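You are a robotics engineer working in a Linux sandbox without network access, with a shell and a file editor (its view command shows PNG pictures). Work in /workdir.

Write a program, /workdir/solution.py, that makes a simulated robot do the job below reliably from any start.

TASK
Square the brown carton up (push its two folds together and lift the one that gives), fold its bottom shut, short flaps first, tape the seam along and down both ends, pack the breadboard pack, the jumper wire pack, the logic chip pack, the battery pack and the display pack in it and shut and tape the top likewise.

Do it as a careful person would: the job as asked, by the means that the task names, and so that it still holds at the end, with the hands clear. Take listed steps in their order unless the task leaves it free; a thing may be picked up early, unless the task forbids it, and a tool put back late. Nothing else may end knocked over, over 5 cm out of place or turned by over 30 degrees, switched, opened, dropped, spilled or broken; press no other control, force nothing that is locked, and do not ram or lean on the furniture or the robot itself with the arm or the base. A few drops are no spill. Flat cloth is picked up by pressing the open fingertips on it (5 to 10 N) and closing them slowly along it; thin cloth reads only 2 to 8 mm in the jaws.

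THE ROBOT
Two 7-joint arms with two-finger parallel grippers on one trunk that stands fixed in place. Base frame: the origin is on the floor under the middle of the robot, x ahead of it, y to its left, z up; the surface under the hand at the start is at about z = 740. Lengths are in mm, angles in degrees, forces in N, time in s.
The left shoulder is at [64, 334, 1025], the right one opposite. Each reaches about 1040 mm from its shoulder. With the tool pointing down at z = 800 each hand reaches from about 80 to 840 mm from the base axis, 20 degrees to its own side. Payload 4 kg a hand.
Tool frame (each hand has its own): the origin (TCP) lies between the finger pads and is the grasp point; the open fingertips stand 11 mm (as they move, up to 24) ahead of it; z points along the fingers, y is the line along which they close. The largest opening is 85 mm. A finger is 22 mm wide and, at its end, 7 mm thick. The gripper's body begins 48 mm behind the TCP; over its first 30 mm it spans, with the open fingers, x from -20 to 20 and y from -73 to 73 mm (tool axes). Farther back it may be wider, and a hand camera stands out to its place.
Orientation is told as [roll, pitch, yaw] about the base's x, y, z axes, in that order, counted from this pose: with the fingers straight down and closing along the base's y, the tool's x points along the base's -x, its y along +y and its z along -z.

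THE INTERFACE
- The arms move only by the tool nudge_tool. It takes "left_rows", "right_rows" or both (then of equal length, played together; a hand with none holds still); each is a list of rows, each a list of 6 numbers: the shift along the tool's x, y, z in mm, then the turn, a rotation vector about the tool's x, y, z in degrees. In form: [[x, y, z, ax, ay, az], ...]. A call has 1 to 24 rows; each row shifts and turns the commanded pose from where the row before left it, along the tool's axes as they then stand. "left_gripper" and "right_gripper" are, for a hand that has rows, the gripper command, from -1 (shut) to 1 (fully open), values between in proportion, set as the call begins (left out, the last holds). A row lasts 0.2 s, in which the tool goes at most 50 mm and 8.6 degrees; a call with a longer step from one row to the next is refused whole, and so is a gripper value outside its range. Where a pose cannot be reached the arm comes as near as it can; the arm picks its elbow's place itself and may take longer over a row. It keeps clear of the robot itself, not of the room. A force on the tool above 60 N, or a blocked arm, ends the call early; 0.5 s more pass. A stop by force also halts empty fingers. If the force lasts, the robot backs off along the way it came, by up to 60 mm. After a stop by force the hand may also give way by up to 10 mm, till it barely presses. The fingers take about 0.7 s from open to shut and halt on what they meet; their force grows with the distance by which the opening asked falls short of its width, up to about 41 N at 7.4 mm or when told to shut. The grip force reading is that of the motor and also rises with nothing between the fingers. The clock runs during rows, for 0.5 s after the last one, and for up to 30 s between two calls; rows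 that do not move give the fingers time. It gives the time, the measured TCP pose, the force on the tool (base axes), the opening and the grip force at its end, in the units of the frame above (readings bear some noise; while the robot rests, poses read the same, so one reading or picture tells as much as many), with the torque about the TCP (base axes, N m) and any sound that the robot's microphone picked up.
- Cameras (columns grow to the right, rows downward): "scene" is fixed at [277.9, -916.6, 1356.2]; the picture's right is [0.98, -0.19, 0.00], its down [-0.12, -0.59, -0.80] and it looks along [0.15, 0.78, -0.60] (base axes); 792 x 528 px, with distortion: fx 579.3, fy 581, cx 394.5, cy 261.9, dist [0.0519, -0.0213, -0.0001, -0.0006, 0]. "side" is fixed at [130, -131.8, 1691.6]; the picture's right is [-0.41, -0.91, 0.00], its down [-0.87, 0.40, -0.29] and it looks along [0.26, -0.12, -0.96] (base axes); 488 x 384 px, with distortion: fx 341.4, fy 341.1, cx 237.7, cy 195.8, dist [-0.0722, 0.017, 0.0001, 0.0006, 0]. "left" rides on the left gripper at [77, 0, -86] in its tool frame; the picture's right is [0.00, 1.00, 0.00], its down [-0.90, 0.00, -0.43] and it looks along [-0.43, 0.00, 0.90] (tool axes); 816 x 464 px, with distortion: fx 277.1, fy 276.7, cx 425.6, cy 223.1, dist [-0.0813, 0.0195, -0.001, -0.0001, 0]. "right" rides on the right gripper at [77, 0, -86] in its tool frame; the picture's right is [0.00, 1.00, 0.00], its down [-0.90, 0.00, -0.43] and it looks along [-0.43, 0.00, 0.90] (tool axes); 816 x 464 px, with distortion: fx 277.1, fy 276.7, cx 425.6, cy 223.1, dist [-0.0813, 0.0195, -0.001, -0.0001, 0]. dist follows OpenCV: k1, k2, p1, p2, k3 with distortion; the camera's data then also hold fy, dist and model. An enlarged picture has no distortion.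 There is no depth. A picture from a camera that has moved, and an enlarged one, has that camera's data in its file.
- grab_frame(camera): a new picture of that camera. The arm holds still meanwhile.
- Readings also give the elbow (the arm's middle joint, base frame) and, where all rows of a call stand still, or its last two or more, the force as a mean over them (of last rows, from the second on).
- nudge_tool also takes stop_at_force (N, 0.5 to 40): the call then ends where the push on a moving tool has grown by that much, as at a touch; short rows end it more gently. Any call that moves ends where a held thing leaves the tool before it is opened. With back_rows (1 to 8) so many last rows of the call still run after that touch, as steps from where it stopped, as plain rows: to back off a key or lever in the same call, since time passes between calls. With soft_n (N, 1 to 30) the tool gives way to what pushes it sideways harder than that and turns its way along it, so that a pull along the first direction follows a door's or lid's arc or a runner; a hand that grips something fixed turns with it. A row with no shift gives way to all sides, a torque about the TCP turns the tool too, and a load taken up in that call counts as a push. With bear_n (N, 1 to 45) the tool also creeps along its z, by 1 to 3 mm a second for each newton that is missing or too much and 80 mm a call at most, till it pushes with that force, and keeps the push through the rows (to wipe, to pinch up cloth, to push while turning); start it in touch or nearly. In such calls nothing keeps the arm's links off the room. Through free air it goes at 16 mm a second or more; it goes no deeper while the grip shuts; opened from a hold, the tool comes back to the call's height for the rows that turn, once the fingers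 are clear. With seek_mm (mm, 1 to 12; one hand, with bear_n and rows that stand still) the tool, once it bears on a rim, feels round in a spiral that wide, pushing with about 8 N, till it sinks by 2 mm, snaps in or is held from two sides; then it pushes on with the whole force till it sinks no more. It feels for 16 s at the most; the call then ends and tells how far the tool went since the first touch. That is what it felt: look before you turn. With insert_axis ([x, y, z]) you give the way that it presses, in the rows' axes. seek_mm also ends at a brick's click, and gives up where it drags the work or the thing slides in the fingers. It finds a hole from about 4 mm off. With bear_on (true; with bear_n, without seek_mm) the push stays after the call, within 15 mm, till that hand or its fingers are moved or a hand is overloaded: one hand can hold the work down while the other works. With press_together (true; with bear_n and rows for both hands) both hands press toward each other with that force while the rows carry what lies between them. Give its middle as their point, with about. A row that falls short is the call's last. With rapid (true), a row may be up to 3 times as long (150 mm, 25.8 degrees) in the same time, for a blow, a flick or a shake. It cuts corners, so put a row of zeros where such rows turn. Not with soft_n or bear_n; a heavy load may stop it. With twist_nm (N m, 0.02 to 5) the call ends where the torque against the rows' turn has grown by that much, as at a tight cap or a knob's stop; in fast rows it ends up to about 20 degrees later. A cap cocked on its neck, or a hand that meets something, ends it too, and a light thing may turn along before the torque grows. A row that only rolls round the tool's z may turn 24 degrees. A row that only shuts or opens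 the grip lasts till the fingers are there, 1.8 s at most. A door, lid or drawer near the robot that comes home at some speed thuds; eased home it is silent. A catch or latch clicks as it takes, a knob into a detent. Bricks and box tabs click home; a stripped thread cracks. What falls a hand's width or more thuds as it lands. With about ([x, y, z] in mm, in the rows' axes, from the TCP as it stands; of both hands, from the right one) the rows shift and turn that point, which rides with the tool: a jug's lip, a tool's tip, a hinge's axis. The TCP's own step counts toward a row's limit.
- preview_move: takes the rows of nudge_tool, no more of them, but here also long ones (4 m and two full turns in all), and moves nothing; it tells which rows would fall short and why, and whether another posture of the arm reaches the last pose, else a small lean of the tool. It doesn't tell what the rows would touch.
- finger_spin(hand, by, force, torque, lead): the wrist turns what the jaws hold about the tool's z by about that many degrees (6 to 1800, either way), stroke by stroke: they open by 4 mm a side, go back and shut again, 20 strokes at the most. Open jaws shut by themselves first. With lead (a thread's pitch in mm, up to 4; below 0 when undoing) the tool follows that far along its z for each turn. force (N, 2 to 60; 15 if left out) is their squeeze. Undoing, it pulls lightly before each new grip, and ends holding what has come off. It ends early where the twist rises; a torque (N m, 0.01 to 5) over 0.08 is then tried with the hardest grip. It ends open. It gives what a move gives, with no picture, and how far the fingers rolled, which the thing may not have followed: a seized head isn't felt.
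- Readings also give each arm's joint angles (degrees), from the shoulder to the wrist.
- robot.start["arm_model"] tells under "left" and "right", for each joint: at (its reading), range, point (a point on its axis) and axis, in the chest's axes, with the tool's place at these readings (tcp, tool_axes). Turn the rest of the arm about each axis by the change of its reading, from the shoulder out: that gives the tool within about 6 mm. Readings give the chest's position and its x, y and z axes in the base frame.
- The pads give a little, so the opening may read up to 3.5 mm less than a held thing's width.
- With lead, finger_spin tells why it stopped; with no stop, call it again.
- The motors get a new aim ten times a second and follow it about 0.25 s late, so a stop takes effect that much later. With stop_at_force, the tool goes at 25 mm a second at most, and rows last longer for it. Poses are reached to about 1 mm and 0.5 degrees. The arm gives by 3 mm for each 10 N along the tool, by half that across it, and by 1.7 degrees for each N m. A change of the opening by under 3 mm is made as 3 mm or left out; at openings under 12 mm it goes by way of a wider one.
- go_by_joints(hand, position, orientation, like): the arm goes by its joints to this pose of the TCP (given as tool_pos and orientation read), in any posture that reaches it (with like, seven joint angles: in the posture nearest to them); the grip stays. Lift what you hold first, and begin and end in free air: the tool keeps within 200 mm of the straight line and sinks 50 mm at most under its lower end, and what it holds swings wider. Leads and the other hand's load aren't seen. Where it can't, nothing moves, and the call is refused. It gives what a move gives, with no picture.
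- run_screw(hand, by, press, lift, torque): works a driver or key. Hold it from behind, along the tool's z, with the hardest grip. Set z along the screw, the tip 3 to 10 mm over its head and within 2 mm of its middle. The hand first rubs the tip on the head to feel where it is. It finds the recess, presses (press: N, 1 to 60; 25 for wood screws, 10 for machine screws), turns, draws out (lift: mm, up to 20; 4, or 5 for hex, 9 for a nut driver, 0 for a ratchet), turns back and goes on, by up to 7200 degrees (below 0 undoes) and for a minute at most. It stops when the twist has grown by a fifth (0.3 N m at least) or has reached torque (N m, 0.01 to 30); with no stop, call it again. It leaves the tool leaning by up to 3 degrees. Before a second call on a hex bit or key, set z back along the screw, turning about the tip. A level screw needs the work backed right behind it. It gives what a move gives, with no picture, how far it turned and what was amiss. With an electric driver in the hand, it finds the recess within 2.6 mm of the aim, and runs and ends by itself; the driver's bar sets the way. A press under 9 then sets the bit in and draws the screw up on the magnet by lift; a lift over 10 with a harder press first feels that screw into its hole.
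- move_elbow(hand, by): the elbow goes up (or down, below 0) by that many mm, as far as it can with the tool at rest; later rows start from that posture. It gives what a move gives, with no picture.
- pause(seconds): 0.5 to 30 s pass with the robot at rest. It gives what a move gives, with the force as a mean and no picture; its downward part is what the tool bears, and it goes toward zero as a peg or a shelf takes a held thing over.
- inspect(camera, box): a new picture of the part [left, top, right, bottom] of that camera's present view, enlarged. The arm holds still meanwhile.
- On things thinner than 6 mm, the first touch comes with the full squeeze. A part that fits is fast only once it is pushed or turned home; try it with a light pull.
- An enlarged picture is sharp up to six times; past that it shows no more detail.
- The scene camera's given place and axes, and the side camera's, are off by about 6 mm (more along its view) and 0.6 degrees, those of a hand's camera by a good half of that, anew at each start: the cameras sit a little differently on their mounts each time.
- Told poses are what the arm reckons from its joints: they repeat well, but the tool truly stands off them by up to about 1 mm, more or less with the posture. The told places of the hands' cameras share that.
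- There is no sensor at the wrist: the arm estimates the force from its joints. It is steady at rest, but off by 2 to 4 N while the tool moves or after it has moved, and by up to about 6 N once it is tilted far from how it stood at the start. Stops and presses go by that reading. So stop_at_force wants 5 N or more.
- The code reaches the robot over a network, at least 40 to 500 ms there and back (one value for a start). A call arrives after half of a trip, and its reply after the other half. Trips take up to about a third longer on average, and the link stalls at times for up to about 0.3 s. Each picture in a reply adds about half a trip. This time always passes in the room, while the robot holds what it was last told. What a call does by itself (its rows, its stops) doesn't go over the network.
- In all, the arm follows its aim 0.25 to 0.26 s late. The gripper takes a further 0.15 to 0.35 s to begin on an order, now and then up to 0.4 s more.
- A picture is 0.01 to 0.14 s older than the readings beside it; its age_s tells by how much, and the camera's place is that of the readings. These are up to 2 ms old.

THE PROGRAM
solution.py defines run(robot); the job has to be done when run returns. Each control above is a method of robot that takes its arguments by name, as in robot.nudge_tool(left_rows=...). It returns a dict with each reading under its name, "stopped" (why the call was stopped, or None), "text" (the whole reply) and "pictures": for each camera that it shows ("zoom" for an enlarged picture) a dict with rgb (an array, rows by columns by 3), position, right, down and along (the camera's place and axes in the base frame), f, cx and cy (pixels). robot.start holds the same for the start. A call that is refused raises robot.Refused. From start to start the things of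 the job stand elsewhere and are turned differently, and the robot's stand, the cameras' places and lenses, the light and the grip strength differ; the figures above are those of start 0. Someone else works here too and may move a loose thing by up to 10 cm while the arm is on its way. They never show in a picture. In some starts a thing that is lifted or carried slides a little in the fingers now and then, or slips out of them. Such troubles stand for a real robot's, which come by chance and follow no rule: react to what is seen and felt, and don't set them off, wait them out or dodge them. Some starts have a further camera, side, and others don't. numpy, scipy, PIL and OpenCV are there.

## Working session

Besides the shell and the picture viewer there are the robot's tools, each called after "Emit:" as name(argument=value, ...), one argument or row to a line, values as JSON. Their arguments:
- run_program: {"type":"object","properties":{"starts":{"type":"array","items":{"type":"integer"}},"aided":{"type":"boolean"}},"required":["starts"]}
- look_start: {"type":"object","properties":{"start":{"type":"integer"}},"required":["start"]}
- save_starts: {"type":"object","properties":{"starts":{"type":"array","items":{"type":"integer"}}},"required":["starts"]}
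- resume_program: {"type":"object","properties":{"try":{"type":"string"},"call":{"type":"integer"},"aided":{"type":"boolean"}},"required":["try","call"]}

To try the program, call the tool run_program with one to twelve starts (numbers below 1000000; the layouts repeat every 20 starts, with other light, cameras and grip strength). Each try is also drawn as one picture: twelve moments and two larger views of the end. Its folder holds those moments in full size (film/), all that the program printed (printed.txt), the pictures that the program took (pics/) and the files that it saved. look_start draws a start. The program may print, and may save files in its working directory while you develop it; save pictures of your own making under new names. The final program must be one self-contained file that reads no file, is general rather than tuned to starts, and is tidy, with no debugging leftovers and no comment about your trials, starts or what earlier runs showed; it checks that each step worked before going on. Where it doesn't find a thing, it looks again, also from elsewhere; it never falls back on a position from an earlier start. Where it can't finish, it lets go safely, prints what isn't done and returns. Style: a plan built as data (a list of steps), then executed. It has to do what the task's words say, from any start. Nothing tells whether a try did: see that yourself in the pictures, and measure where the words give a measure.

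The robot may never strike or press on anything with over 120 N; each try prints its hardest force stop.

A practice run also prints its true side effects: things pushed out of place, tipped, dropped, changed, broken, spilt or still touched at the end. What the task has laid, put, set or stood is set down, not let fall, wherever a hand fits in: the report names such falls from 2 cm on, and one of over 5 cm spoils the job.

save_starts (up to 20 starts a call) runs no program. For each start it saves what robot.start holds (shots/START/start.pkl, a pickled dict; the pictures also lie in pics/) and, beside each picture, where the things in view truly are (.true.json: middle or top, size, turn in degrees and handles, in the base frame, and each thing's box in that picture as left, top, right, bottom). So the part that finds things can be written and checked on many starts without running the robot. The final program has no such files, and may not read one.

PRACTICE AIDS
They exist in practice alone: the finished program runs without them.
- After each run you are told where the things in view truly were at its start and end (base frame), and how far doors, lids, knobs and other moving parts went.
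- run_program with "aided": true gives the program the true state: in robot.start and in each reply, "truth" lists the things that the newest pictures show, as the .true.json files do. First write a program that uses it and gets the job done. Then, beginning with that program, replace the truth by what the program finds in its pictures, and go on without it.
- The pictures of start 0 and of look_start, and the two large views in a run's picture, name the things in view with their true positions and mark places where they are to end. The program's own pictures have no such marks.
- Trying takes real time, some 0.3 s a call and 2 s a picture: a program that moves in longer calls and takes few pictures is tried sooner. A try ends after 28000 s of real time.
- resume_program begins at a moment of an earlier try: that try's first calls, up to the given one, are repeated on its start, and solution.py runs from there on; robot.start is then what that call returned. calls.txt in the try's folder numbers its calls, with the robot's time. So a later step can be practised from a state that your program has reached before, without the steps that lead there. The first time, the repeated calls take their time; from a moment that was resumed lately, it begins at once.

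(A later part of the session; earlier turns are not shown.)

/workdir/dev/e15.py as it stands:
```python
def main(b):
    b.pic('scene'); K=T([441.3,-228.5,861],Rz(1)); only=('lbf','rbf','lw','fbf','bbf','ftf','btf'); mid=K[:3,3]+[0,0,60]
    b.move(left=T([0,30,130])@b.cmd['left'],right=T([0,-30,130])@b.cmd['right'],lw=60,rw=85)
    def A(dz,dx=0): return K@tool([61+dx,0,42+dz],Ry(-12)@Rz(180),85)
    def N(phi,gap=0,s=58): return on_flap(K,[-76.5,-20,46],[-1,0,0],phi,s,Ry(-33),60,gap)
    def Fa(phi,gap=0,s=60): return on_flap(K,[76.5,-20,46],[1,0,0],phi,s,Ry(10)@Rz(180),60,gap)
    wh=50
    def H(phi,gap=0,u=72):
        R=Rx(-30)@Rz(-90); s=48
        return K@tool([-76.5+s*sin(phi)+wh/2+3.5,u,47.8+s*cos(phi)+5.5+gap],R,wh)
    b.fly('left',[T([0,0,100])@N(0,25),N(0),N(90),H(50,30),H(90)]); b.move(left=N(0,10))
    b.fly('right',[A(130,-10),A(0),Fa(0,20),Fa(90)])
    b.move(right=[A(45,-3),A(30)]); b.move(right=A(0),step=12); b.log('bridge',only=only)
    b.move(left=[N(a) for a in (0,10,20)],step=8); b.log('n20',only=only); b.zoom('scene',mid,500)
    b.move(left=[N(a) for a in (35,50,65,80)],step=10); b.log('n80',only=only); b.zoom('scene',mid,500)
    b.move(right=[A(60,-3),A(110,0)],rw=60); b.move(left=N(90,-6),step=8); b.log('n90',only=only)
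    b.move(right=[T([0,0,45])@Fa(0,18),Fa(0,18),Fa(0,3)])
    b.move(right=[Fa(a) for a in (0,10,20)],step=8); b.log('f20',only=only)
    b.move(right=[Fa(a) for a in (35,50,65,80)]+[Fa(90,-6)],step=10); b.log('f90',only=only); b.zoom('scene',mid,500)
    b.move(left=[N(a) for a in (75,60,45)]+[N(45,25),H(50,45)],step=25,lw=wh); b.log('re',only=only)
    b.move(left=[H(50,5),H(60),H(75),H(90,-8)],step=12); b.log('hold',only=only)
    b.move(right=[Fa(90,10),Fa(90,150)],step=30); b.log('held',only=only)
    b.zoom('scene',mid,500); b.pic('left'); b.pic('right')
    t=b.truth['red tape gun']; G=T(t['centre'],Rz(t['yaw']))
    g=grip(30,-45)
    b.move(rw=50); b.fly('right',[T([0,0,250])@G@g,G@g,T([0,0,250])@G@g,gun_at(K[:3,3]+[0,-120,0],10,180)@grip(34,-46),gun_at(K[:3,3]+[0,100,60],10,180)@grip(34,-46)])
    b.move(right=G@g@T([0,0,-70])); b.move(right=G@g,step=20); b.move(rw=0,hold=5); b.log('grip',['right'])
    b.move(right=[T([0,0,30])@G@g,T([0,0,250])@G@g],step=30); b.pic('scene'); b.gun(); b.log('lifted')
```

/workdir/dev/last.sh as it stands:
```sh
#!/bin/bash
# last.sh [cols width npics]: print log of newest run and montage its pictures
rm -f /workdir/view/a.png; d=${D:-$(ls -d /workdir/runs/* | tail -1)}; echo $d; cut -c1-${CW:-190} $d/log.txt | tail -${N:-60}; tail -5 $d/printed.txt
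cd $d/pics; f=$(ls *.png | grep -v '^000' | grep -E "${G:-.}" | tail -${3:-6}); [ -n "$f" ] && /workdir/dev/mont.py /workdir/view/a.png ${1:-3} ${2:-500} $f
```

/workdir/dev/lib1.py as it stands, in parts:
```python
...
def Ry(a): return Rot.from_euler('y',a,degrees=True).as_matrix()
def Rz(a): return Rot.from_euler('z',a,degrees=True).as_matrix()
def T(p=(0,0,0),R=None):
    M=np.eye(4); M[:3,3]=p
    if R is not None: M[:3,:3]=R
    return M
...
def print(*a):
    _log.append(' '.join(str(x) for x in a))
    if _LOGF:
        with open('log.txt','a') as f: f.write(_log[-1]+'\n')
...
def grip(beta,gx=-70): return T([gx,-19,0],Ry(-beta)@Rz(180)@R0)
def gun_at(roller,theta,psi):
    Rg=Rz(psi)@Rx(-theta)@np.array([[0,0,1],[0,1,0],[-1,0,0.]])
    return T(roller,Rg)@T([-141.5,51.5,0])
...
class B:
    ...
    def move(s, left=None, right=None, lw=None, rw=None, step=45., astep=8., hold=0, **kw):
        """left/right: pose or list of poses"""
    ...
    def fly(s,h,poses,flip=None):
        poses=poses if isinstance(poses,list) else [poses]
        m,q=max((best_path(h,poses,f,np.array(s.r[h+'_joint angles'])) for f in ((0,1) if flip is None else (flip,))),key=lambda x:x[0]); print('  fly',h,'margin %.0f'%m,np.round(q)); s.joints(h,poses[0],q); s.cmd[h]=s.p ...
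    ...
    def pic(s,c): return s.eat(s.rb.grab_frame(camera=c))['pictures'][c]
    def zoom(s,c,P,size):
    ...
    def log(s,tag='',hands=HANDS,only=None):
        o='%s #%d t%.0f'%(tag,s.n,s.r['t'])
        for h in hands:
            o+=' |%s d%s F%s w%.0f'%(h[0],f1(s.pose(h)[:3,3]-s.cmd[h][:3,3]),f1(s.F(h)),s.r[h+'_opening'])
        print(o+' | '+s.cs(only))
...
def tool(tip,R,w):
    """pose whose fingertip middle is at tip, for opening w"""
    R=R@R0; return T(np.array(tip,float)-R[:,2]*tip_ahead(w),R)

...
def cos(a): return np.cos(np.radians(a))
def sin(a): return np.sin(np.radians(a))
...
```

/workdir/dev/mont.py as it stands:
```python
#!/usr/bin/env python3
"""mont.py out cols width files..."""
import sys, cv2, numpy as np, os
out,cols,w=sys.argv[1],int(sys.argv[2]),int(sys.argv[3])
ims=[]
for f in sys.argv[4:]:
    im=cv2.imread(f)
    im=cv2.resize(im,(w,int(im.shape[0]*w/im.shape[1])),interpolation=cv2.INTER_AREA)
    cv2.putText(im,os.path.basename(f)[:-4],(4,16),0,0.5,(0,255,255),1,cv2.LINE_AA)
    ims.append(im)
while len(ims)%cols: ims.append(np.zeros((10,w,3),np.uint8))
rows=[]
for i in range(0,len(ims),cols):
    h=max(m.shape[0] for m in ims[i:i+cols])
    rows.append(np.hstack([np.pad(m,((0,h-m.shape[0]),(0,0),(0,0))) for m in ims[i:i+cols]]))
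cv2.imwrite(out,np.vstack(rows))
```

View /workdir/view/a.png

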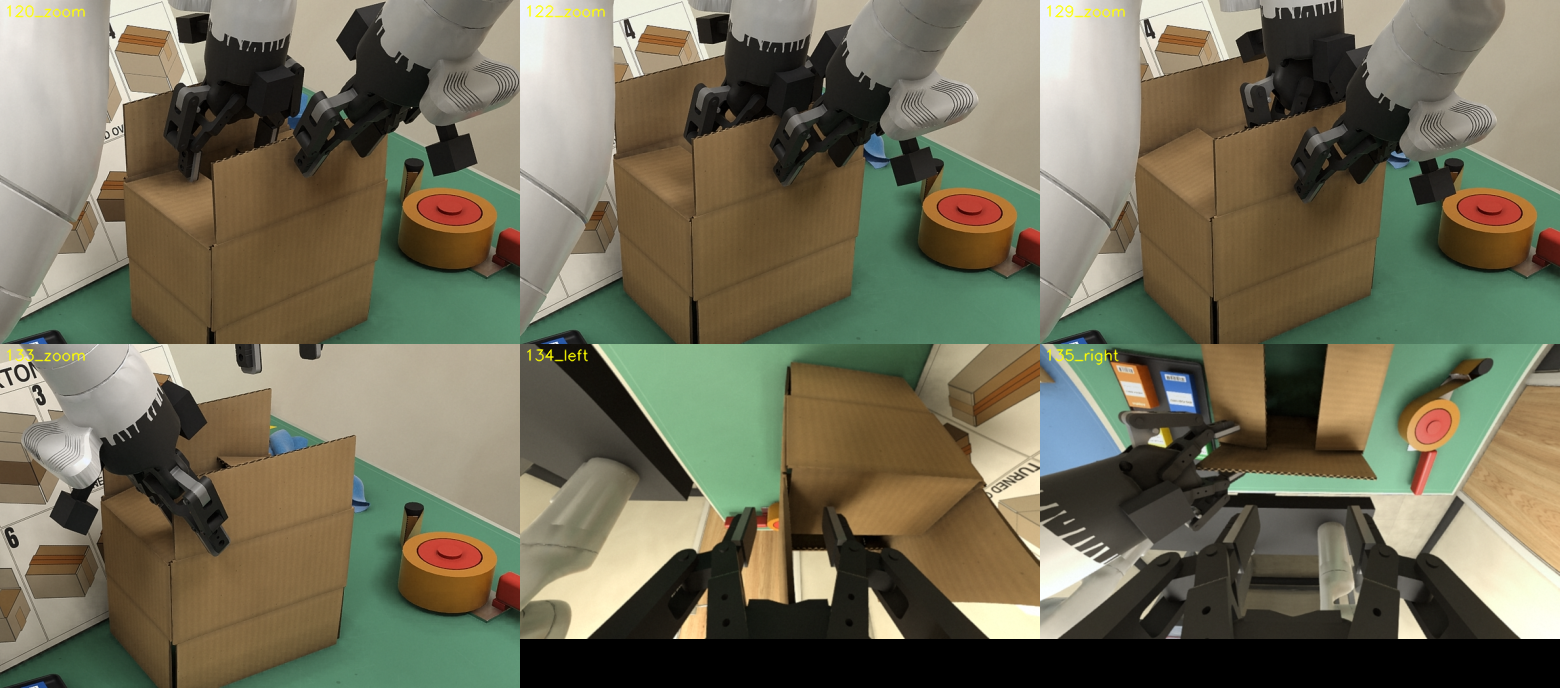

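```bash
cd /workdir && python3 - <<'E'
s=open('/workdir/dev/e15.py').read()
a=s.index("    def A("); b=s.index("    def Fa(")
s=s[:a]+'''    def A(dz,dx=0): return K@tool([58+dx,0,42+dz],Ry(-3)@Rz(180),85)
    def N(phi,gap=0):
        lean=np.interp(phi,[30,80],[22,35]); R=Ry(-lean); e=np.array([-76.5+75*sin(phi)-1.8*cos(phi),-20,46+75*cos(phi)+1.8*sin(phi)])
        slope=min(lean,90-phi); heel=e-16*np.array([cos(slope),0,sin(slope)])
        return K@tool(heel+11*R[:,0]+[0,0,gap],R,60)
'''+s[b:]
s=s.replace("b.fly('left',[T([0,0,100])@N(0,25),N(0),N(90),H(50,30),H(90)]); b.move(left=N(0,10))","b.fly('left',[N(0,60),N(0),N(90),H(50,30),H(90)]); b.move(left=N(0,10))")
s=s.replace("b.move(left=[N(a) for a in (0,10,20)],step=8); b.log('n20',only=only)","b.move(left=N(0,-5),step=8); b.log('n0',only=only); b.move(left=[N(a,-6) for a in (10,20)],step=6); b.log('n20',only=only)")
s=s.replace("b.move(left=[N(a) for a in (35,50,65,80)],step=10)","b.move(left=[N(35,-4),N(50,-3)],step=8); b.log('n50',only=only); b.move(left=[N(65,-2),N(80,-1)],step=8)")
s=s.replace("[N(45,25),H(50,45)]","[N(45,35),H(50,45)]")
s=s.replace("t=b.truth['red tape gun']; G=T(t['centre'],Rz(t['yaw']))","G=T([404,-518,769],Rz(5))")
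open('/workdir/dev/e15.py','w').write(s)
E
cat dev/lib1.py dev/e15.py > solution.py; ./py dev/dry.py 17 | tail -4
```

```text
  fly left margin 17 [  69.   45.  -13.   42. -150.  -89.  -78.]
  fly right margin 22 [ 14.  17.   0.  87.   1.  73. -13.]
  fly right margin -4 [-115.   58. -123.  121.   53.   68.  -15.]
```

Emit:
resume_program(
  try="016_start17",
  call=79,
  aided=true,
)

```text
start 17: the program ran to its end; ended at 272 s after 34 calls; force stops 0; side effects: parcel back bottom is still touched; parcel front bottom is still touched; tape gun is still touched; picture: runs/023_start17/film.png
truly, at the start (base frame, mm): brown carton middle [382.0, -163.0, 742.0], turned -77.0 degrees; breadboard pack middle [479.0, 35.0, 753.0], turned 83.0 degrees; brown carton inside top [344.0, -172.0, 818.0], turned -77.0 degrees; jumper wire pack middle [499.0, 118.0, 758.0], turned 83.0 degrees; logic chip pack middle [365.0, 47.0, 756.0], turned 83.0 degrees; battery pack middle [397.0, 128.0, 757.0], turned 83.0 degrees; display pack middle [306.0, 138.0, 755.0], turned 83.0 degrees; brown carton back wall middle [417.0, -309.0, 751.0], turned to 178.0 degrees (shut 90.0, open 0.0); brown carton back top flap middle [498.0, -289.0, 751.0], turned to 0.0 degrees (shut 90.0, open 0.0); brown carton back bottom flap middle [335.0, -328.0, 751.0], turned to 0.0 degrees (shut 90.0, open 0.0); red tape gun middle [405.0, -512.0, 769.0], turned 7.0 degrees; brown carton front top flap middle [464.0, -144.0, 742.0], turned to 0.0 degrees (shut 90.0, open 0.0); black goods tray middle [405.0, 84.0, 746.0], turned 83.0 degrees; brown carton left wall middle [375.0, -134.0, 748.0], turned to 2.0 degrees (shut 90.0, open 0.0); brown carton left top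 flap middle [453.0, -115.0, 748.0], turned to 0.0 degrees (shut 90.0, open 0.0); brown carton front bottom flap middle [301.0, -182.0, 742.0], turned to 0.0 degrees (shut 90.0, open 0.0)
truly, at the end (base frame, mm): brown carton middle [356.0, -226.0, 861.0], turned -89.0 degrees; breadboard pack middle [484.0, 16.0, 753.0], turned 83.0 degrees; brown carton inside top [432.0, -225.0, 901.0], turned -89.0 degrees; jumper wire pack middle [504.0, 99.0, 758.0], turned 83.0 degrees; logic chip pack middle [374.0, 10.0, 756.0], turned 83.0 degrees; battery pack middle [402.0, 109.0, 757.0], turned 83.0 degrees; display pack middle [312.0, 120.0, 755.0], turned 83.0 degrees; brown carton left bottom flap middle [430.0, -159.0, 903.0], turned to 89.6 degrees (shut 90.0, open 0.0); red tape gun middle [405.0, -519.0, 1018.0], turned 5.0 degrees; brown carton left wall middle [431.0, -121.0, 861.0], turned to 87.7 degrees (shut 90.0, open 0.0); brown carton back bottom flap middle [471.0, -230.0, 911.0], turned to 84.5 degrees (shut 90.0, open 0.0); brown carton front bottom flap middle [394.0, -226.0, 909.0], turned to 87.4 degrees (shut 90.0, open 0.0); brown carton back wall middle [509.0, -230.0, 861.0], turned to 92.3 degrees (shut 90.0, open 0.0); brown carton right bottom flap middle [435.0, -297.0, 903.0], turned to 89.6 degrees (shut 90.0, open 0.0); brown carton left top flap middle [431.0, -121.0, 781.0], turned to -0.0 degrees (shut 90.0, open 0.0); brown carton back top flap middle [509.0, -230.0, 778.0], turned to 0.0 degrees (shut 90.0, open 0.0)
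truly, parts that move: brown carton back wall turns from 90 (shut) to 0 (open) degrees: 178 at the start, 91.3 to 178 on the way, 92.3 at the end; brown carton back top flap turns from 90 (shut) to 0 (open) degrees: 0 at the start, -2.5 to 3 on the way, 0 at the end; brown carton back bottom flap turns from 90 (shut) to 0 (open) degrees: 0 at the start, 0 to 90.3 on the way, 84.5 at the end; brown carton front top flap turns from 90 (shut) to 0 (open) degrees: 0 at the start, -0.8 to 7.3 on the way, 2.7 at the end; brown carton left wall turns from 90 (shut) to 0 (open) degrees: 2 at the start, 2 to 88.7 on the way, 87.7 at the end; brown carton left top flap turns from 90 (shut) to 0 (open) degrees: 0 at the start, 0 to 0 on the way, -0 at the end; brown carton front bottom flap turns from 90 (shut) to 0 (open) degrees: 0 at the start, 0 to 90.3 on the way, 87.4 at the end; brown carton left bottom flap turns from 90 (shut) to 0 (open) degrees: 77.1 at the start, 77.1 to 90.8 on the way, 89.6 at the end
```

```bash
cd /workdir && G='zoom|left|right' dev/last.sh 3 520 6
```

```text
/workdir/runs/023_start17
  fly left margin 18 [  69.   45.  -13.   42. -150.  -89.  -78.]
  fly right margin 24 [ 14.  17.   0.  87.   1.  73. -13.]
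bridge #7 t221 |l d(-0.0,0.3,-0.0) F(-0.3,1.2,-0.5) w60 |r d(-0.3,-0.5,1.2) F(2.4,0.1,2.6) w85 | C(365,-228,861) y-89 t90 lbf=91 lw=89 rbf=91
n0 #8 t223 |l d(0.2,-0.2,4.8) F(0.0,0.5,7.1) w61 |r d(-0.5,-0.6,1.5) F(2.0,0.2,2.0) w85 | C(365,-228,861) y-89 t90 lbf=90 lw=89 rbf=91
n20 #9 t225 |l d(-1.7,-0.4,6.9) F(-4.9,0.7,9.6) w61 |r d(-0.2,-0.4,1.9) F(2.7,-0.1,2.6) w85 | C(368,-228,861) y-89 t90 btf=3 fbf=16 lbf=90 lw=89 rbf=90
n50 #12 t228 |l d(0.5,-0.3,5.6) F(-1.5,0.1,7.7) w61 |r d(-0.6,-0.4,1.6) F(1.5,-0.1,2.5) w85 | C(368,-228,861) y-89 t90 btf=3 fbf=47 lbf=90 lw=89 rbf=91
n80 #13 t230 |l d(1.1,-0.8,4.4) F(-0.2,1.2,8.0) w61 |r d(-0.4,-0.4,1.7) F(1.3,-0.3,2.2) w85 | C(367,-228,861) y-89 t90 btf=2 fbf=76 lbf=90 lw=89 rbf=91
n90 #16 t234 |l d(0.8,-0.6,4.5) F(0.9,1.4,7.2) w60 |r d(-0.1,0.2,0.6) F(1.7,0.5,0.1) w60 | C(366,-229,861) y-89 t90 fbf=90 lbf=90 lw=89 rbf=90
f20 #18 t237 |l d(-2.3,-1.6,4.5) F(-2.6,2.6,6.3) w61 |r d(1.6,-0.3,2.1) F(7.6,1.0,1.0) w60 | C(360,-229,861) y-89 t90 bbf=13 fbf=90 ftf=5 lbf=90 lw=89 rbf=90
f90 #19 t241 |l d(-5.0,-1.2,3.7) F(-5.8,3.3,6.0) w61 |r d(6.5,0.1,15.3) F(9.3,-0.3,26.3) w63 | C(356,-229,861) y-89 t90 bbf=77 btf=-2 fbf=90 ftf=7 lbf=90 lw=89 rbf=90
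re #21 t246 |l d(-0.1,-0.2,0.1) F(0.6,-1.8,0.1) w51 |r d(1.6,-0.0,5.3) F(3.6,-1.3,7.2) w60 | C(353,-226,861) y-89 t90 bbf=90 btf=-2 fbf=53 lbf=90 lw=88 rbf=90
hold #22 t249 |l d(0.3,-0.5,6.0) F(-1.8,2.9,12.6) w50 |r d(1.3,0.2,5.2) F(3.8,-1.0,6.6) w60 | C(353,-226,861) y-89 t90 bbf=90 btf=-2 fbf=90 lbf=90 lw=88 rbf=90
  TXT stopped in row 3 (right hand): the held thing left the tool; the commanded pose is now the measured one
held #24 t253 |l d(2.7,-0.4,9.5) F(0.6,1.3,4.3) w50 |r d(-0.9,-0.7,0.7) F(2.6,0.3,0.5) w60 | C(356,-226,861) y-89 t90 bbf=85 fbf=88 ftf=3 lbf=90 lw=88 rbf=90
  fly right margin -4 [-112.   61. -125.  121.   56.   72.  -18.]
grip #32 t269 |r d(0.8,-1.3,-0.3) F(1.1,0.4,-0.6) w22 | C(356,-226,861) y-89 t90 bbf=84 bw=92 fbf=87 lbf=90 lw=88 rbf=90
      gun ([405.0, -519.0, 1018.0], 5.0, 1, [[313.0, -545.0, 1020.0]]) []
lifted #34 t272 |l d(2.7,-0.5,10.0) F(0.6,1.3,4.6) w50 |r d(0.4,0.2,0.1) F(1.3,1.4,-4.4) w22 | C(356,-226,861) y-89 t90 bbf=84 bw=92 fbf=87 lbf=90 lw=88 rbf=90
```

View /workdir/view/a.png

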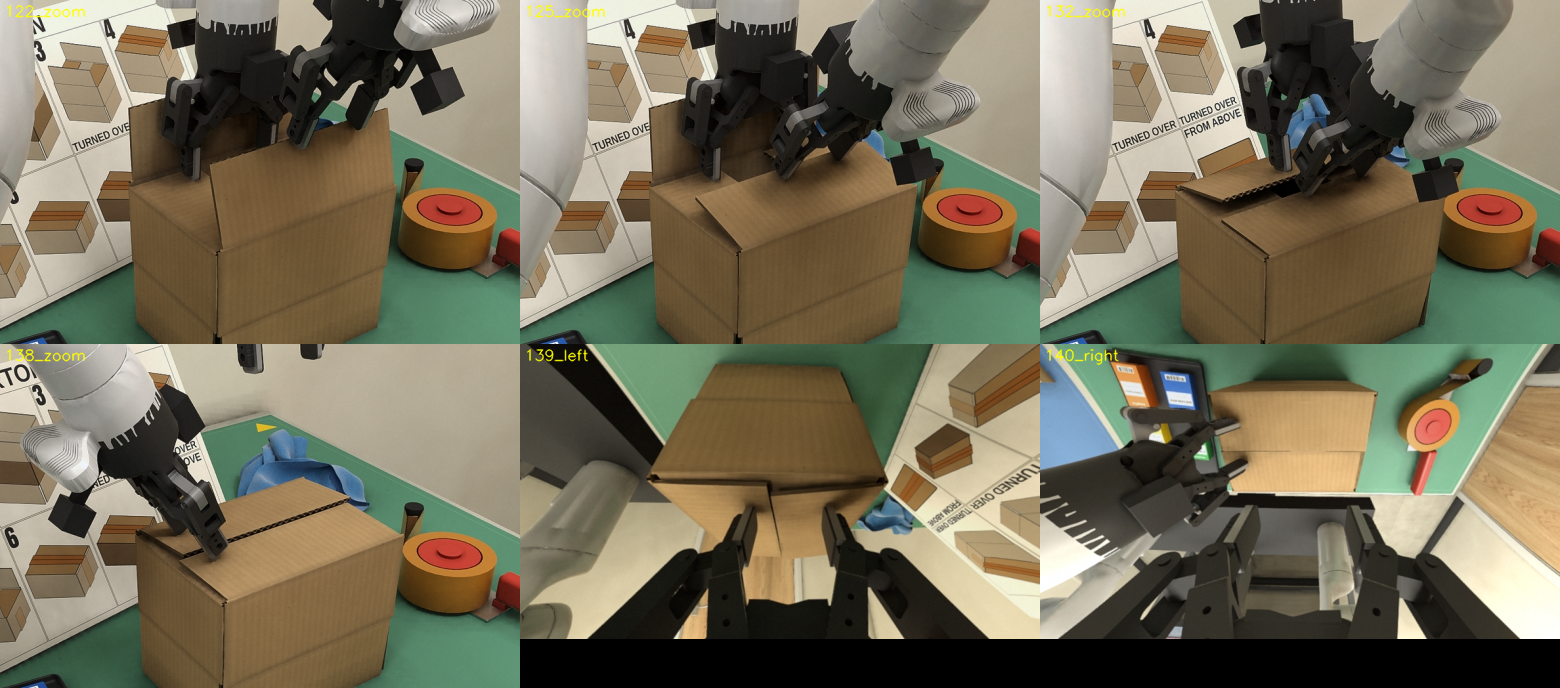

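```bash
cd /workdir
tail -3 runs/023_start17/calls.txt
cat > dev/e16.py <<'E'
def main(b):
    b.pic('scene'); K=T([432.5,-228,861],Rz(1)); only=('fbf','bbf'); mid=K[:3,3]+[0,-40,30]
    g=grip(31,-45)
    def G(u,z,th): return K@gun_at([0,u,z],th,180)@g
    def tapes(): print('   ',[(n,b.truth[n].get('centre'),b.truth[n].get('size')) for n in b.fresh if 'tape' in n])
    b.move(left=T([0,0,-7])@b.cmd['left'],step=5); b.log('hold',only=only)
    b.fly('right',[G(-190,130,10),G(-120,0,10),G(0,60,10),G(100,60,10)]); b.pic('scene'); tapes()
    b.move(right=[G(-150,60,10),G(-135,-5,10)]); b.log('pre',only=only); tapes()
    b.move(right=G(-116,-5,10),step=5); b.log('press',only=only); b.zoom('scene',mid,500); b.pic('right')
    b.move(right=G(-116,45,10),step=10); b.log('up',only=only); b.zoom('scene',mid,500)
    b.move(right=[G(-108.8-8*cos(a),47.8+8*sin(a),10) for a in (0,30,60,90)],step=5); b.log('corner',only=only)
    b.move(right=G(-40,55.8,10),step=10); b.log('along',only=only); b.zoom('scene',mid,500); b.pic('right'); b.pic('side'); tapes()
E
cat dev/lib1.py dev/e16.py > solution.py; ./py dev/dry.py 17 | tail -4
```

```text
111 268.7 s nudge_tool
112 271.6 s nudge_tool
113 271.9 s grab_frame
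  call 11 right margin 2 [-151.   26. -154.  143.   79.    4.   99.]
t 13.641486382025857 calls 15
  fly right margin -7 [-129.   48. -131.  122.   40.   34.  162.]
```

Emit:
resume_program(
  try="023_start17",
  call=112,
  aided=true,
)

```text
start 17: the program ran to its end; ended at 289 s after 7 calls; force stops 0; side effects: parcel back bottom is still touched; parcel front bottom is still touched; tape gun is still touched; picture: runs/024_start17/film.png
truly, at the start (base frame, mm): brown carton middle [382.0, -163.0, 742.0], turned -77.0 degrees; breadboard pack middle [479.0, 35.0, 753.0], turned 83.0 degrees; brown carton inside top [344.0, -172.0, 818.0], turned -77.0 degrees; jumper wire pack middle [499.0, 118.0, 758.0], turned 83.0 degrees; logic chip pack middle [365.0, 47.0, 756.0], turned 83.0 degrees; battery pack middle [397.0, 128.0, 757.0], turned 83.0 degrees; display pack middle [306.0, 138.0, 755.0], turned 83.0 degrees; brown carton back wall middle [417.0, -309.0, 751.0], turned to 178.0 degrees (shut 90.0, open 0.0); brown carton back top flap middle [498.0, -289.0, 751.0], turned to 0.0 degrees (shut 90.0, open 0.0); brown carton back bottom flap middle [335.0, -328.0, 751.0], turned to 0.0 degrees (shut 90.0, open 0.0); red tape gun middle [405.0, -512.0, 769.0], turned 7.0 degrees; brown carton front top flap middle [464.0, -144.0, 742.0], turned to 0.0 degrees (shut 90.0, open 0.0); black goods tray middle [405.0, 84.0, 746.0], turned 83.0 degrees; brown carton left wall middle [375.0, -134.0, 748.0], turned to 2.0 degrees (shut 90.0, open 0.0); brown carton left top flap middle [453.0, -115.0, 748.0], turned to 0.0 degrees (shut 90.0, open 0.0); brown carton front bottom flap middle [301.0, -182.0, 742.0], turned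 to 0.0 degrees (shut 90.0, open 0.0)
truly, at the end (base frame, mm): brown carton middle [356.0, -227.0, 861.0], turned -89.0 degrees; breadboard pack middle [484.0, 16.0, 753.0], turned 83.0 degrees; brown carton inside top [433.0, -225.0, 901.0], turned -89.0 degrees; jumper wire pack middle [504.0, 99.0, 758.0], turned 83.0 degrees; logic chip pack middle [374.0, 10.0, 756.0], turned 83.0 degrees; battery pack middle [402.0, 109.0, 757.0], turned 83.0 degrees; display pack middle [312.0, 120.0, 755.0], turned 83.0 degrees; brown carton left bottom flap middle [431.0, -160.0, 903.0], turned to 90.0 degrees (shut 90.0, open 0.0); red tape gun middle [437.0, -424.0, 988.0], turned 91.0 degrees; brown carton left wall middle [432.0, -121.0, 861.0], turned to 87.7 degrees (shut 90.0, open 0.0); brown carton back bottom flap middle [472.0, -231.0, 907.0], turned to 90.0 degrees (shut 90.0, open 0.0); brown carton front bottom flap middle [395.0, -226.0, 907.0], turned to 90.3 degrees (shut 90.0, open 0.0); brown carton back wall middle [510.0, -230.0, 861.0], turned to 92.3 degrees (shut 90.0, open 0.0); brown carton left top flap middle [432.0, -121.0, 781.0], turned to -0.0 degrees (shut 90.0, open 0.0); brown carton right bottom flap middle [436.0, -297.0, 903.0], turned to 90.0 degrees (shut 90.0, open 0.0); brown carton back top flap middle [510.0, -230.0, 778.0], turned to 0.5 degrees (shut 90.0, open 0.0)
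truly, parts that move: brown carton back wall turns from 90 (shut) to 0 (open) degrees: 178 at the start, 91.3 to 178 on the way, 92.3 at the end; brown carton back top flap turns from 90 (shut) to 0 (open) degrees: 0 at the start, -2.5 to 3 on the way, 0.5 at the end; brown carton back bottom flap turns from 90 (shut) to 0 (open) degrees: 0 at the start, 0 to 90.3 on the way, 90 at the end; brown carton front top flap turns from 90 (shut) to 0 (open) degrees: 0 at the start, -0.8 to 7.3 on the way, 2.7 at the end; brown carton left wall turns from 90 (shut) to 0 (open) degrees: 2 at the start, 2 to 88.7 on the way, 87.7 at the end; brown carton left top flap turns from 90 (shut) to 0 (open) degrees: 0 at the start, 0 to 0 on the way, -0 at the end; brown carton front bottom flap turns from 90 (shut) to 0 (open) degrees: 0 at the start, 0 to 90.3 on the way, 90.3 at the end; brown carton left bottom flap turns from 90 (shut) to 0 (open) degrees: 77.1 at the start, 77.1 to 90.8 on the way, 90 at the end
```

```bash
cd /workdir && G='zoom|left|right' dev/last.sh 3 620 6
```

```text
/workdir/runs/024_start17
hold #2 t274 |l d(0.2,0.2,3.8) F(0.3,2.9,11.2) w50 |r d(-0.1,0.0,-0.2) F(1.2,1.0,-4.5) w22 | C(356,-226,861) y-89 t90 bbf=90 fbf=90
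  fly right margin -9 [-129.   48. -131.  122.   40.   34.  162.]
    [('red tape gun', [437.0, -491.0, 1122.0], [307.0, 125.0, 58.0])]
pre #5 t286 |l d(0.4,0.0,3.7) F(0.0,1.5,11.0) w50 |r d(-0.7,-0.9,-0.5) F(1.2,1.2,-5.3) w22 | C(356,-226,861) y-89 t90 bbf=90 fbf=90
    [('red tape gun', [436.0, -437.0, 986.0], [307.0, 125.0, 58.0])]
  TXT right hand out of reach, approached as far as the arm can: row 4 (row 4: joint 4 at its end (1 is at the shoulder); short by 6.0 mm and 0.0 degrees)
SHORT
```

View /workdir/view/a.png

```text
The path /workdir/view/a.png does not exist. Please provide a valid path.
```

```bash
cd /workdir && python3 - <<'E'
s=open('/workdir/dev/e16.py').read()
a=s.index("    b.move(left=T([0,0,-7])"); b=s.index("    b.move(right=G(-116,-5,10)")
s=s[:a]+"    b.cmd['left']=T([0,0,-4])@b.cmd['left']\n    b.move(right=G(-135,-5,28))\n"+s[b:]
s=s.replace("G(-116,-5,10)","G(-116,-5,28)").replace("G(-116,45,10)","G(-116,45,18)").replace("47.8+8*sin(a),10)","47.8+8*sin(a),18-a/9)")
open('/workdir/dev/e16.py','w').write(s)
E
cat dev/lib1.py dev/e16.py > solution.py; tail -4 runs/024_start17/calls.txt
```

```text
116 284.0 s grab_frame
117 286.1 s nudge_tool
118 288.0 s nudge_tool
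119 288.4 s grab_frame
```

Emit:
resume_program(
  try="024_start17",
  call=117,
  aided=true,
)

```text
start 17: the program ran to its end; ended at 303 s after 13 calls; force stops 0; side effects: parcel back bottom is still touched; parcel front bottom is still touched; tape gun is still touched; picture: runs/025_start17/film.png
truly, at the start (base frame, mm): brown carton middle [382.0, -163.0, 742.0], turned -77.0 degrees; breadboard pack middle [479.0, 35.0, 753.0], turned 83.0 degrees; brown carton inside top [344.0, -172.0, 818.0], turned -77.0 degrees; jumper wire pack middle [499.0, 118.0, 758.0], turned 83.0 degrees; logic chip pack middle [365.0, 47.0, 756.0], turned 83.0 degrees; battery pack middle [397.0, 128.0, 757.0], turned 83.0 degrees; display pack middle [306.0, 138.0, 755.0], turned 83.0 degrees; brown carton back wall middle [417.0, -309.0, 751.0], turned to 178.0 degrees (shut 90.0, open 0.0); brown carton back top flap middle [498.0, -289.0, 751.0], turned to 0.0 degrees (shut 90.0, open 0.0); brown carton back bottom flap middle [335.0, -328.0, 751.0], turned to 0.0 degrees (shut 90.0, open 0.0); red tape gun middle [405.0, -512.0, 769.0], turned 7.0 degrees; brown carton front top flap middle [464.0, -144.0, 742.0], turned to 0.0 degrees (shut 90.0, open 0.0); black goods tray middle [405.0, 84.0, 746.0], turned 83.0 degrees; brown carton left wall middle [375.0, -134.0, 748.0], turned to 2.0 degrees (shut 90.0, open 0.0); brown carton left top flap middle [453.0, -115.0, 748.0], turned to 0.0 degrees (shut 90.0, open 0.0); brown carton front bottom flap middle [301.0, -182.0, 742.0], turned to 0.0 degrees (shut 90.0, open 0.0)
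truly, at the end (base frame, mm): brown carton middle [357.0, -226.0, 861.0], turned -89.0 degrees; breadboard pack middle [484.0, 16.0, 753.0], turned 83.0 degrees; brown carton inside top [433.0, -225.0, 901.0], turned -89.0 degrees; jumper wire pack middle [504.0, 99.0, 758.0], turned 83.0 degrees; logic chip pack middle [374.0, 10.0, 756.0], turned 83.0 degrees; battery pack middle [402.0, 109.0, 757.0], turned 83.0 degrees; display pack middle [312.0, 120.0, 755.0], turned 83.0 degrees; brown carton left bottom flap middle [431.0, -160.0, 903.0], turned to 90.0 degrees (shut 90.0, open 0.0); red tape gun middle [435.0, -339.0, 1050.0], turned 91.0 degrees; brown carton left wall middle [432.0, -121.0, 861.0], turned to 87.7 degrees (shut 90.0, open 0.0); brown carton back bottom flap middle [472.0, -230.0, 907.0], turned to 90.3 degrees (shut 90.0, open 0.0); brown carton front bottom flap middle [395.0, -226.0, 907.0], turned to 90.3 degrees (shut 90.0, open 0.0); brown carton back wall middle [510.0, -230.0, 861.0], turned to 92.3 degrees (shut 90.0, open 0.0); brown carton left top flap middle [432.0, -121.0, 781.0], turned to -0.0 degrees (shut 90.0, open 0.0); brown carton right bottom flap middle [436.0, -297.0, 903.0], turned to 90.0 degrees (shut 90.0, open 0.0); brown carton back top flap middle [510.0, -230.0, 778.0], turned to 0.7 degrees (shut 90.0, open 0.0)
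truly, parts that move: brown carton back wall turns from 90 (shut) to 0 (open) degrees: 178 at the start, 92.3 to 178 on the way, 92.3 at the end; brown carton back top flap turns from 90 (shut) to 0 (open) degrees: 0 at the start, 0 to 0.7 on the way, 0.7 at the end; brown carton back bottom flap turns from 90 (shut) to 0 (open) degrees: 0 at the start, 0 to 90.3 on the way, 90.3 at the end; brown carton front top flap turns from 90 (shut) to 0 (open) degrees: 0 at the start, 0 to 0 on the way, 0 at the end; brown carton left wall turns from 90 (shut) to 0 (open) degrees: 2 at the start, 2 to 87.7 on the way, 87.7 at the end; brown carton left top flap turns from 90 (shut) to 0 (open) degrees: 0 at the start, 0 to 0 on the way, -0 at the end; brown carton front bottom flap turns from 90 (shut) to 0 (open) degrees: 0 at the start, 0 to 90.3 on the way, 90.3 at the end; brown carton left bottom flap turns from 90 (shut) to 0 (open) degrees: 89.6 at the start, 89.6 to 90 on the way, 90 at the end
```

```bash
cd /workdir && G='zoom|left|right' dev/last.sh 3 620 6
```

```text
/workdir/runs/025_start17
press #3 t290 |l d(0.1,0.0,4.0) F(0.1,2.0,11.0) w50 |r d(-0.2,-2.4,1.0) F(1.0,-2.5,-5.1) w22 | C(356,-226,861) y-89 t90 bbf=90 fbf=90
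  TXT heard: rip
up #7 t295 |l d(0.2,0.0,3.9) F(0.3,2.0,11.1) w50 |r d(-0.4,-0.8,-0.0) F(-0.2,-2.9,-4.7) w22 | C(357,-226,861) y-89 t90 bbf=90 fbf=90
  TXT heard: rip
corner #9 t298 |l d(0.2,0.0,3.8) F(0.4,2.3,11.2) w50 |r d(0.1,-1.4,1.2) F(0.2,-1.7,-1.6) w22 | C(357,-226,861) y-89 t90 bbf=90 fbf=90
  TXT heard: rip
along #10 t301 |l d(0.3,0.0,3.8) F(0.7,1.3,10.5) w50 |r d(0.1,1.3,2.9) F(1.8,0.4,2.2) w22 | C(357,-226,861) y-89 t90 bbf=90 fbf=90
    [('red tape gun', [435.0, -339.0, 1050.0], [307.0, 125.0, 58.0])]
```

View /workdir/view/a.png

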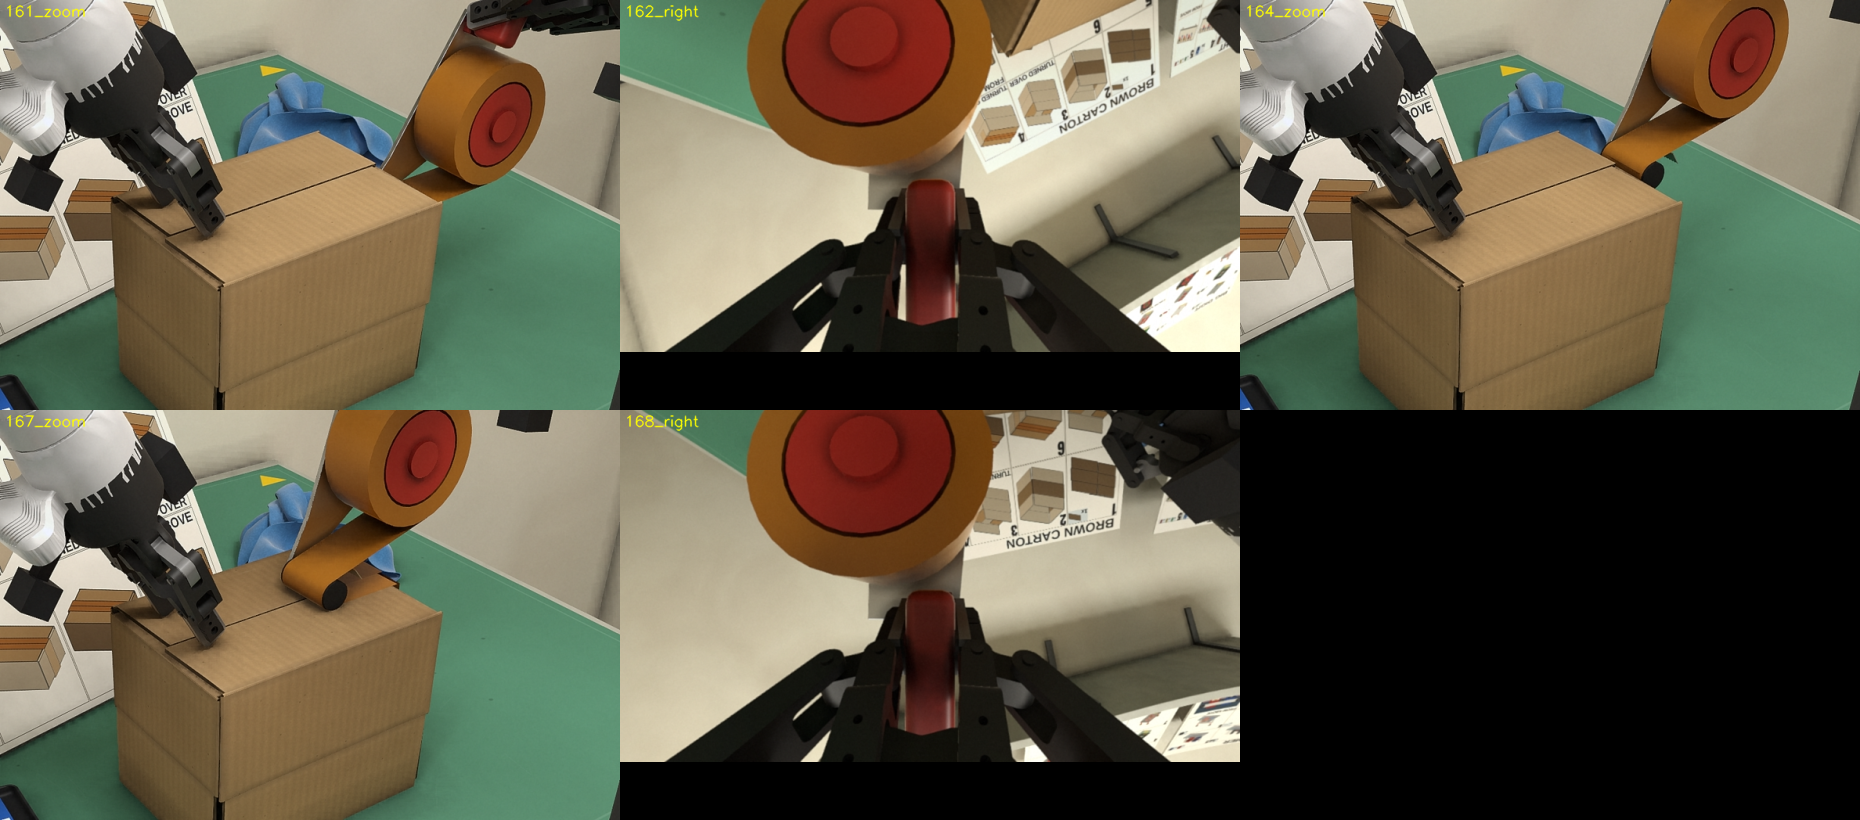

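```bash
cd /workdir
cat > dev/e17.py <<'E'
def main(b):
    b.pic('scene'); K=T([433.5,-228,861],Rz(1)); only=('fbf','bbf'); mid=K[:3,3]+[0,50,30]
    g=grip(31,-45)
    def G(u,z,th): return K@gun_at([0,u,z],th,180)@g
    b.cmd['right']=G(-40,55.8,10)
    b.move(right=G(10,55.8,10),step=10); b.log('along',only=only)
    b.move(left=[T([0,5,25])@b.cmd['left'],T([0,150,100])@b.cmd['left'],T([30,330,100])@b.cmd['left']],step=30); b.log('left off',only=only)
    b.move(right=G(100,55.8,10),step=10); b.log('along',only=only); b.zoom('scene',mid,450)
    b.move(right=G(135,60,10),step=10); b.log('air',only=only)
    b.move(right=G(165,60,10),step=10); b.log('air',only=only); b.zoom('scene',mid,450)
    for th in (25,40,55,70):
        b.move(right=G(165,62,th),step=25,astep=5); b.log('th%d'%th,only=only)
        if th in (40,70): b.zoom('scene',mid,450)
    b.move(right=G(200,100,60),step=15); b.log('away',only=only); b.zoom('scene',mid,450)
    b.move(right=G(200,170,30),step=15); b.log('away',only=only); b.zoom('scene',mid,450)
E
cat dev/lib1.py dev/e17.py > solution.py; tail -4 runs/025_start17/calls.txt
```

```text
127 300.7 s nudge_tool
128 301.1 s inspect
129 301.7 s grab_frame
130 302.3 s grab_frame
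```

Emit:
resume_program(
  try="025_start17",
  call=127,
  aided=true,
)

```text
start 17: the program ran to its end; ended at 311 s after 6 calls; force stops 0; side effects: tape gun is still touched; picture: runs/026_start17/film.png
truly, at the start (base frame, mm): brown carton middle [382.0, -163.0, 742.0], turned -77.0 degrees; breadboard pack middle [479.0, 35.0, 753.0], turned 83.0 degrees; brown carton inside top [344.0, -172.0, 818.0], turned -77.0 degrees; jumper wire pack middle [499.0, 118.0, 758.0], turned 83.0 degrees; logic chip pack middle [365.0, 47.0, 756.0], turned 83.0 degrees; battery pack middle [397.0, 128.0, 757.0], turned 83.0 degrees; display pack middle [306.0, 138.0, 755.0], turned 83.0 degrees; brown carton back wall middle [417.0, -309.0, 751.0], turned to 178.0 degrees (shut 90.0, open 0.0); brown carton back top flap middle [498.0, -289.0, 751.0], turned to 0.0 degrees (shut 90.0, open 0.0); brown carton back bottom flap middle [335.0, -328.0, 751.0], turned to 0.0 degrees (shut 90.0, open 0.0); red tape gun middle [405.0, -512.0, 769.0], turned 7.0 degrees; brown carton front top flap middle [464.0, -144.0, 742.0], turned to 0.0 degrees (shut 90.0, open 0.0); black goods tray middle [405.0, 84.0, 746.0], turned 83.0 degrees; brown carton left wall middle [375.0, -134.0, 748.0], turned to 2.0 degrees (shut 90.0, open 0.0); brown carton left top flap middle [453.0, -115.0, 748.0], turned to 0.0 degrees (shut 90.0, open 0.0); brown carton front bottom flap middle [301.0, -182.0, 742.0], turned to 0.0 degrees (shut 90.0, open 0.0)
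truly, at the end (base frame, mm): brown carton middle [356.0, -227.0, 861.0], turned -89.0 degrees; breadboard pack middle [484.0, 16.0, 753.0], turned 83.0 degrees; brown carton inside top [433.0, -225.0, 901.0], turned -89.0 degrees; jumper wire pack middle [504.0, 99.0, 758.0], turned 83.0 degrees; logic chip pack middle [374.0, 10.0, 756.0], turned 83.0 degrees; battery pack middle [402.0, 109.0, 757.0], turned 83.0 degrees; display pack middle [312.0, 120.0, 755.0], turned 83.0 degrees; red tape gun middle [433.0, -272.0, 1050.0], turned 91.0 degrees; brown carton right bottom flap middle [435.0, -297.0, 903.0], turned to 90.0 degrees (shut 90.0, open 0.0); brown carton back bottom flap middle [472.0, -231.0, 907.0], turned to 90.3 degrees (shut 90.0, open 0.0); brown carton front bottom flap middle [394.0, -226.0, 907.0], turned to 90.3 degrees (shut 90.0, open 0.0); brown carton left bottom flap middle [430.0, -160.0, 903.0], turned to 90.0 degrees (shut 90.0, open 0.0); brown carton right wall middle [435.0, -335.0, 861.0], turned to 87.7 degrees (shut 90.0, open 0.0); brown carton back wall middle [510.0, -230.0, 861.0], turned to 92.3 degrees (shut 90.0, open 0.0); brown carton left wall middle [431.0, -121.0, 861.0], turned to 87.7 degrees (shut 90.0, open 0.0); orange resistor module middle [528.0, 298.0, 767.0], turned -90.0 degrees
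truly, parts that move: brown carton back wall turns from 90 (shut) to 0 (open) degrees: 178 at the start, 92.3 to 178 on the way, 92.3 at the end; brown carton back top flap turns from 90 (shut) to 0 (open) degrees: 0 at the start, 0 to 0.7 on the way, 0.3 at the end; brown carton back bottom flap turns from 90 (shut) to 0 (open) degrees: 0 at the start, 0 to 90.3 on the way, 90.3 at the end; brown carton front top flap turns from 90 (shut) to 0 (open) degrees: 0 at the start, 0 to 0 on the way, 0 at the end; brown carton left wall turns from 90 (shut) to 0 (open) degrees: 2 at the start, 2 to 87.7 on the way, 87.7 at the end; brown carton left top flap turns from 90 (shut) to 0 (open) degrees: 0 at the start, 0 to 0 on the way, -0 at the end; brown carton front bottom flap turns from 90 (shut) to 0 (open) degrees: 0 at the start, 0 to 90.3 on the way, 90.3 at the end; brown carton left bottom flap turns from 90 (shut) to 0 (open) degrees: 90 at the start, 90 to 90 on the way, 90 at the end
```

```bash
cd /workdir && G='zoom|left|right' dev/last.sh 3 560 6
```

```text
/workdir/runs/026_start17
  TXT heard: rip
along #2 t303 |l d(0.0,0.0,0.0) F(0.5,1.7,10.9) w50 |r d(-1.1,0.7,2.7) F(0.2,-0.8,2.2) w22 | C(357,-226,861) y-89 t90 bbf=90 fbf=90
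  TXT stopped in row 3 (left hand): the held thing left the tool; the commanded pose is now the measured one
left off #4 t308 |l d(-0.5,-0.2,0.4) F(0.1,-1.7,-0.6) w49 |r d(-0.8,1.1,2.5) F(1.6,0.9,-6.5) w22 | C(356,-227,861) y-89 t90 bbf=90 fbf=90
  TXT right hand out of reach, approached as far as the arm can: row 3 (row 3: joint 3, 4 at its end (1 is at the shoulder); short by 9.0 mm and 0.0 degrees)
SHORT
```

View /workdir/view/a.png

```text
The path /workdir/view/a.png does not exist. Please provide a valid path.
```

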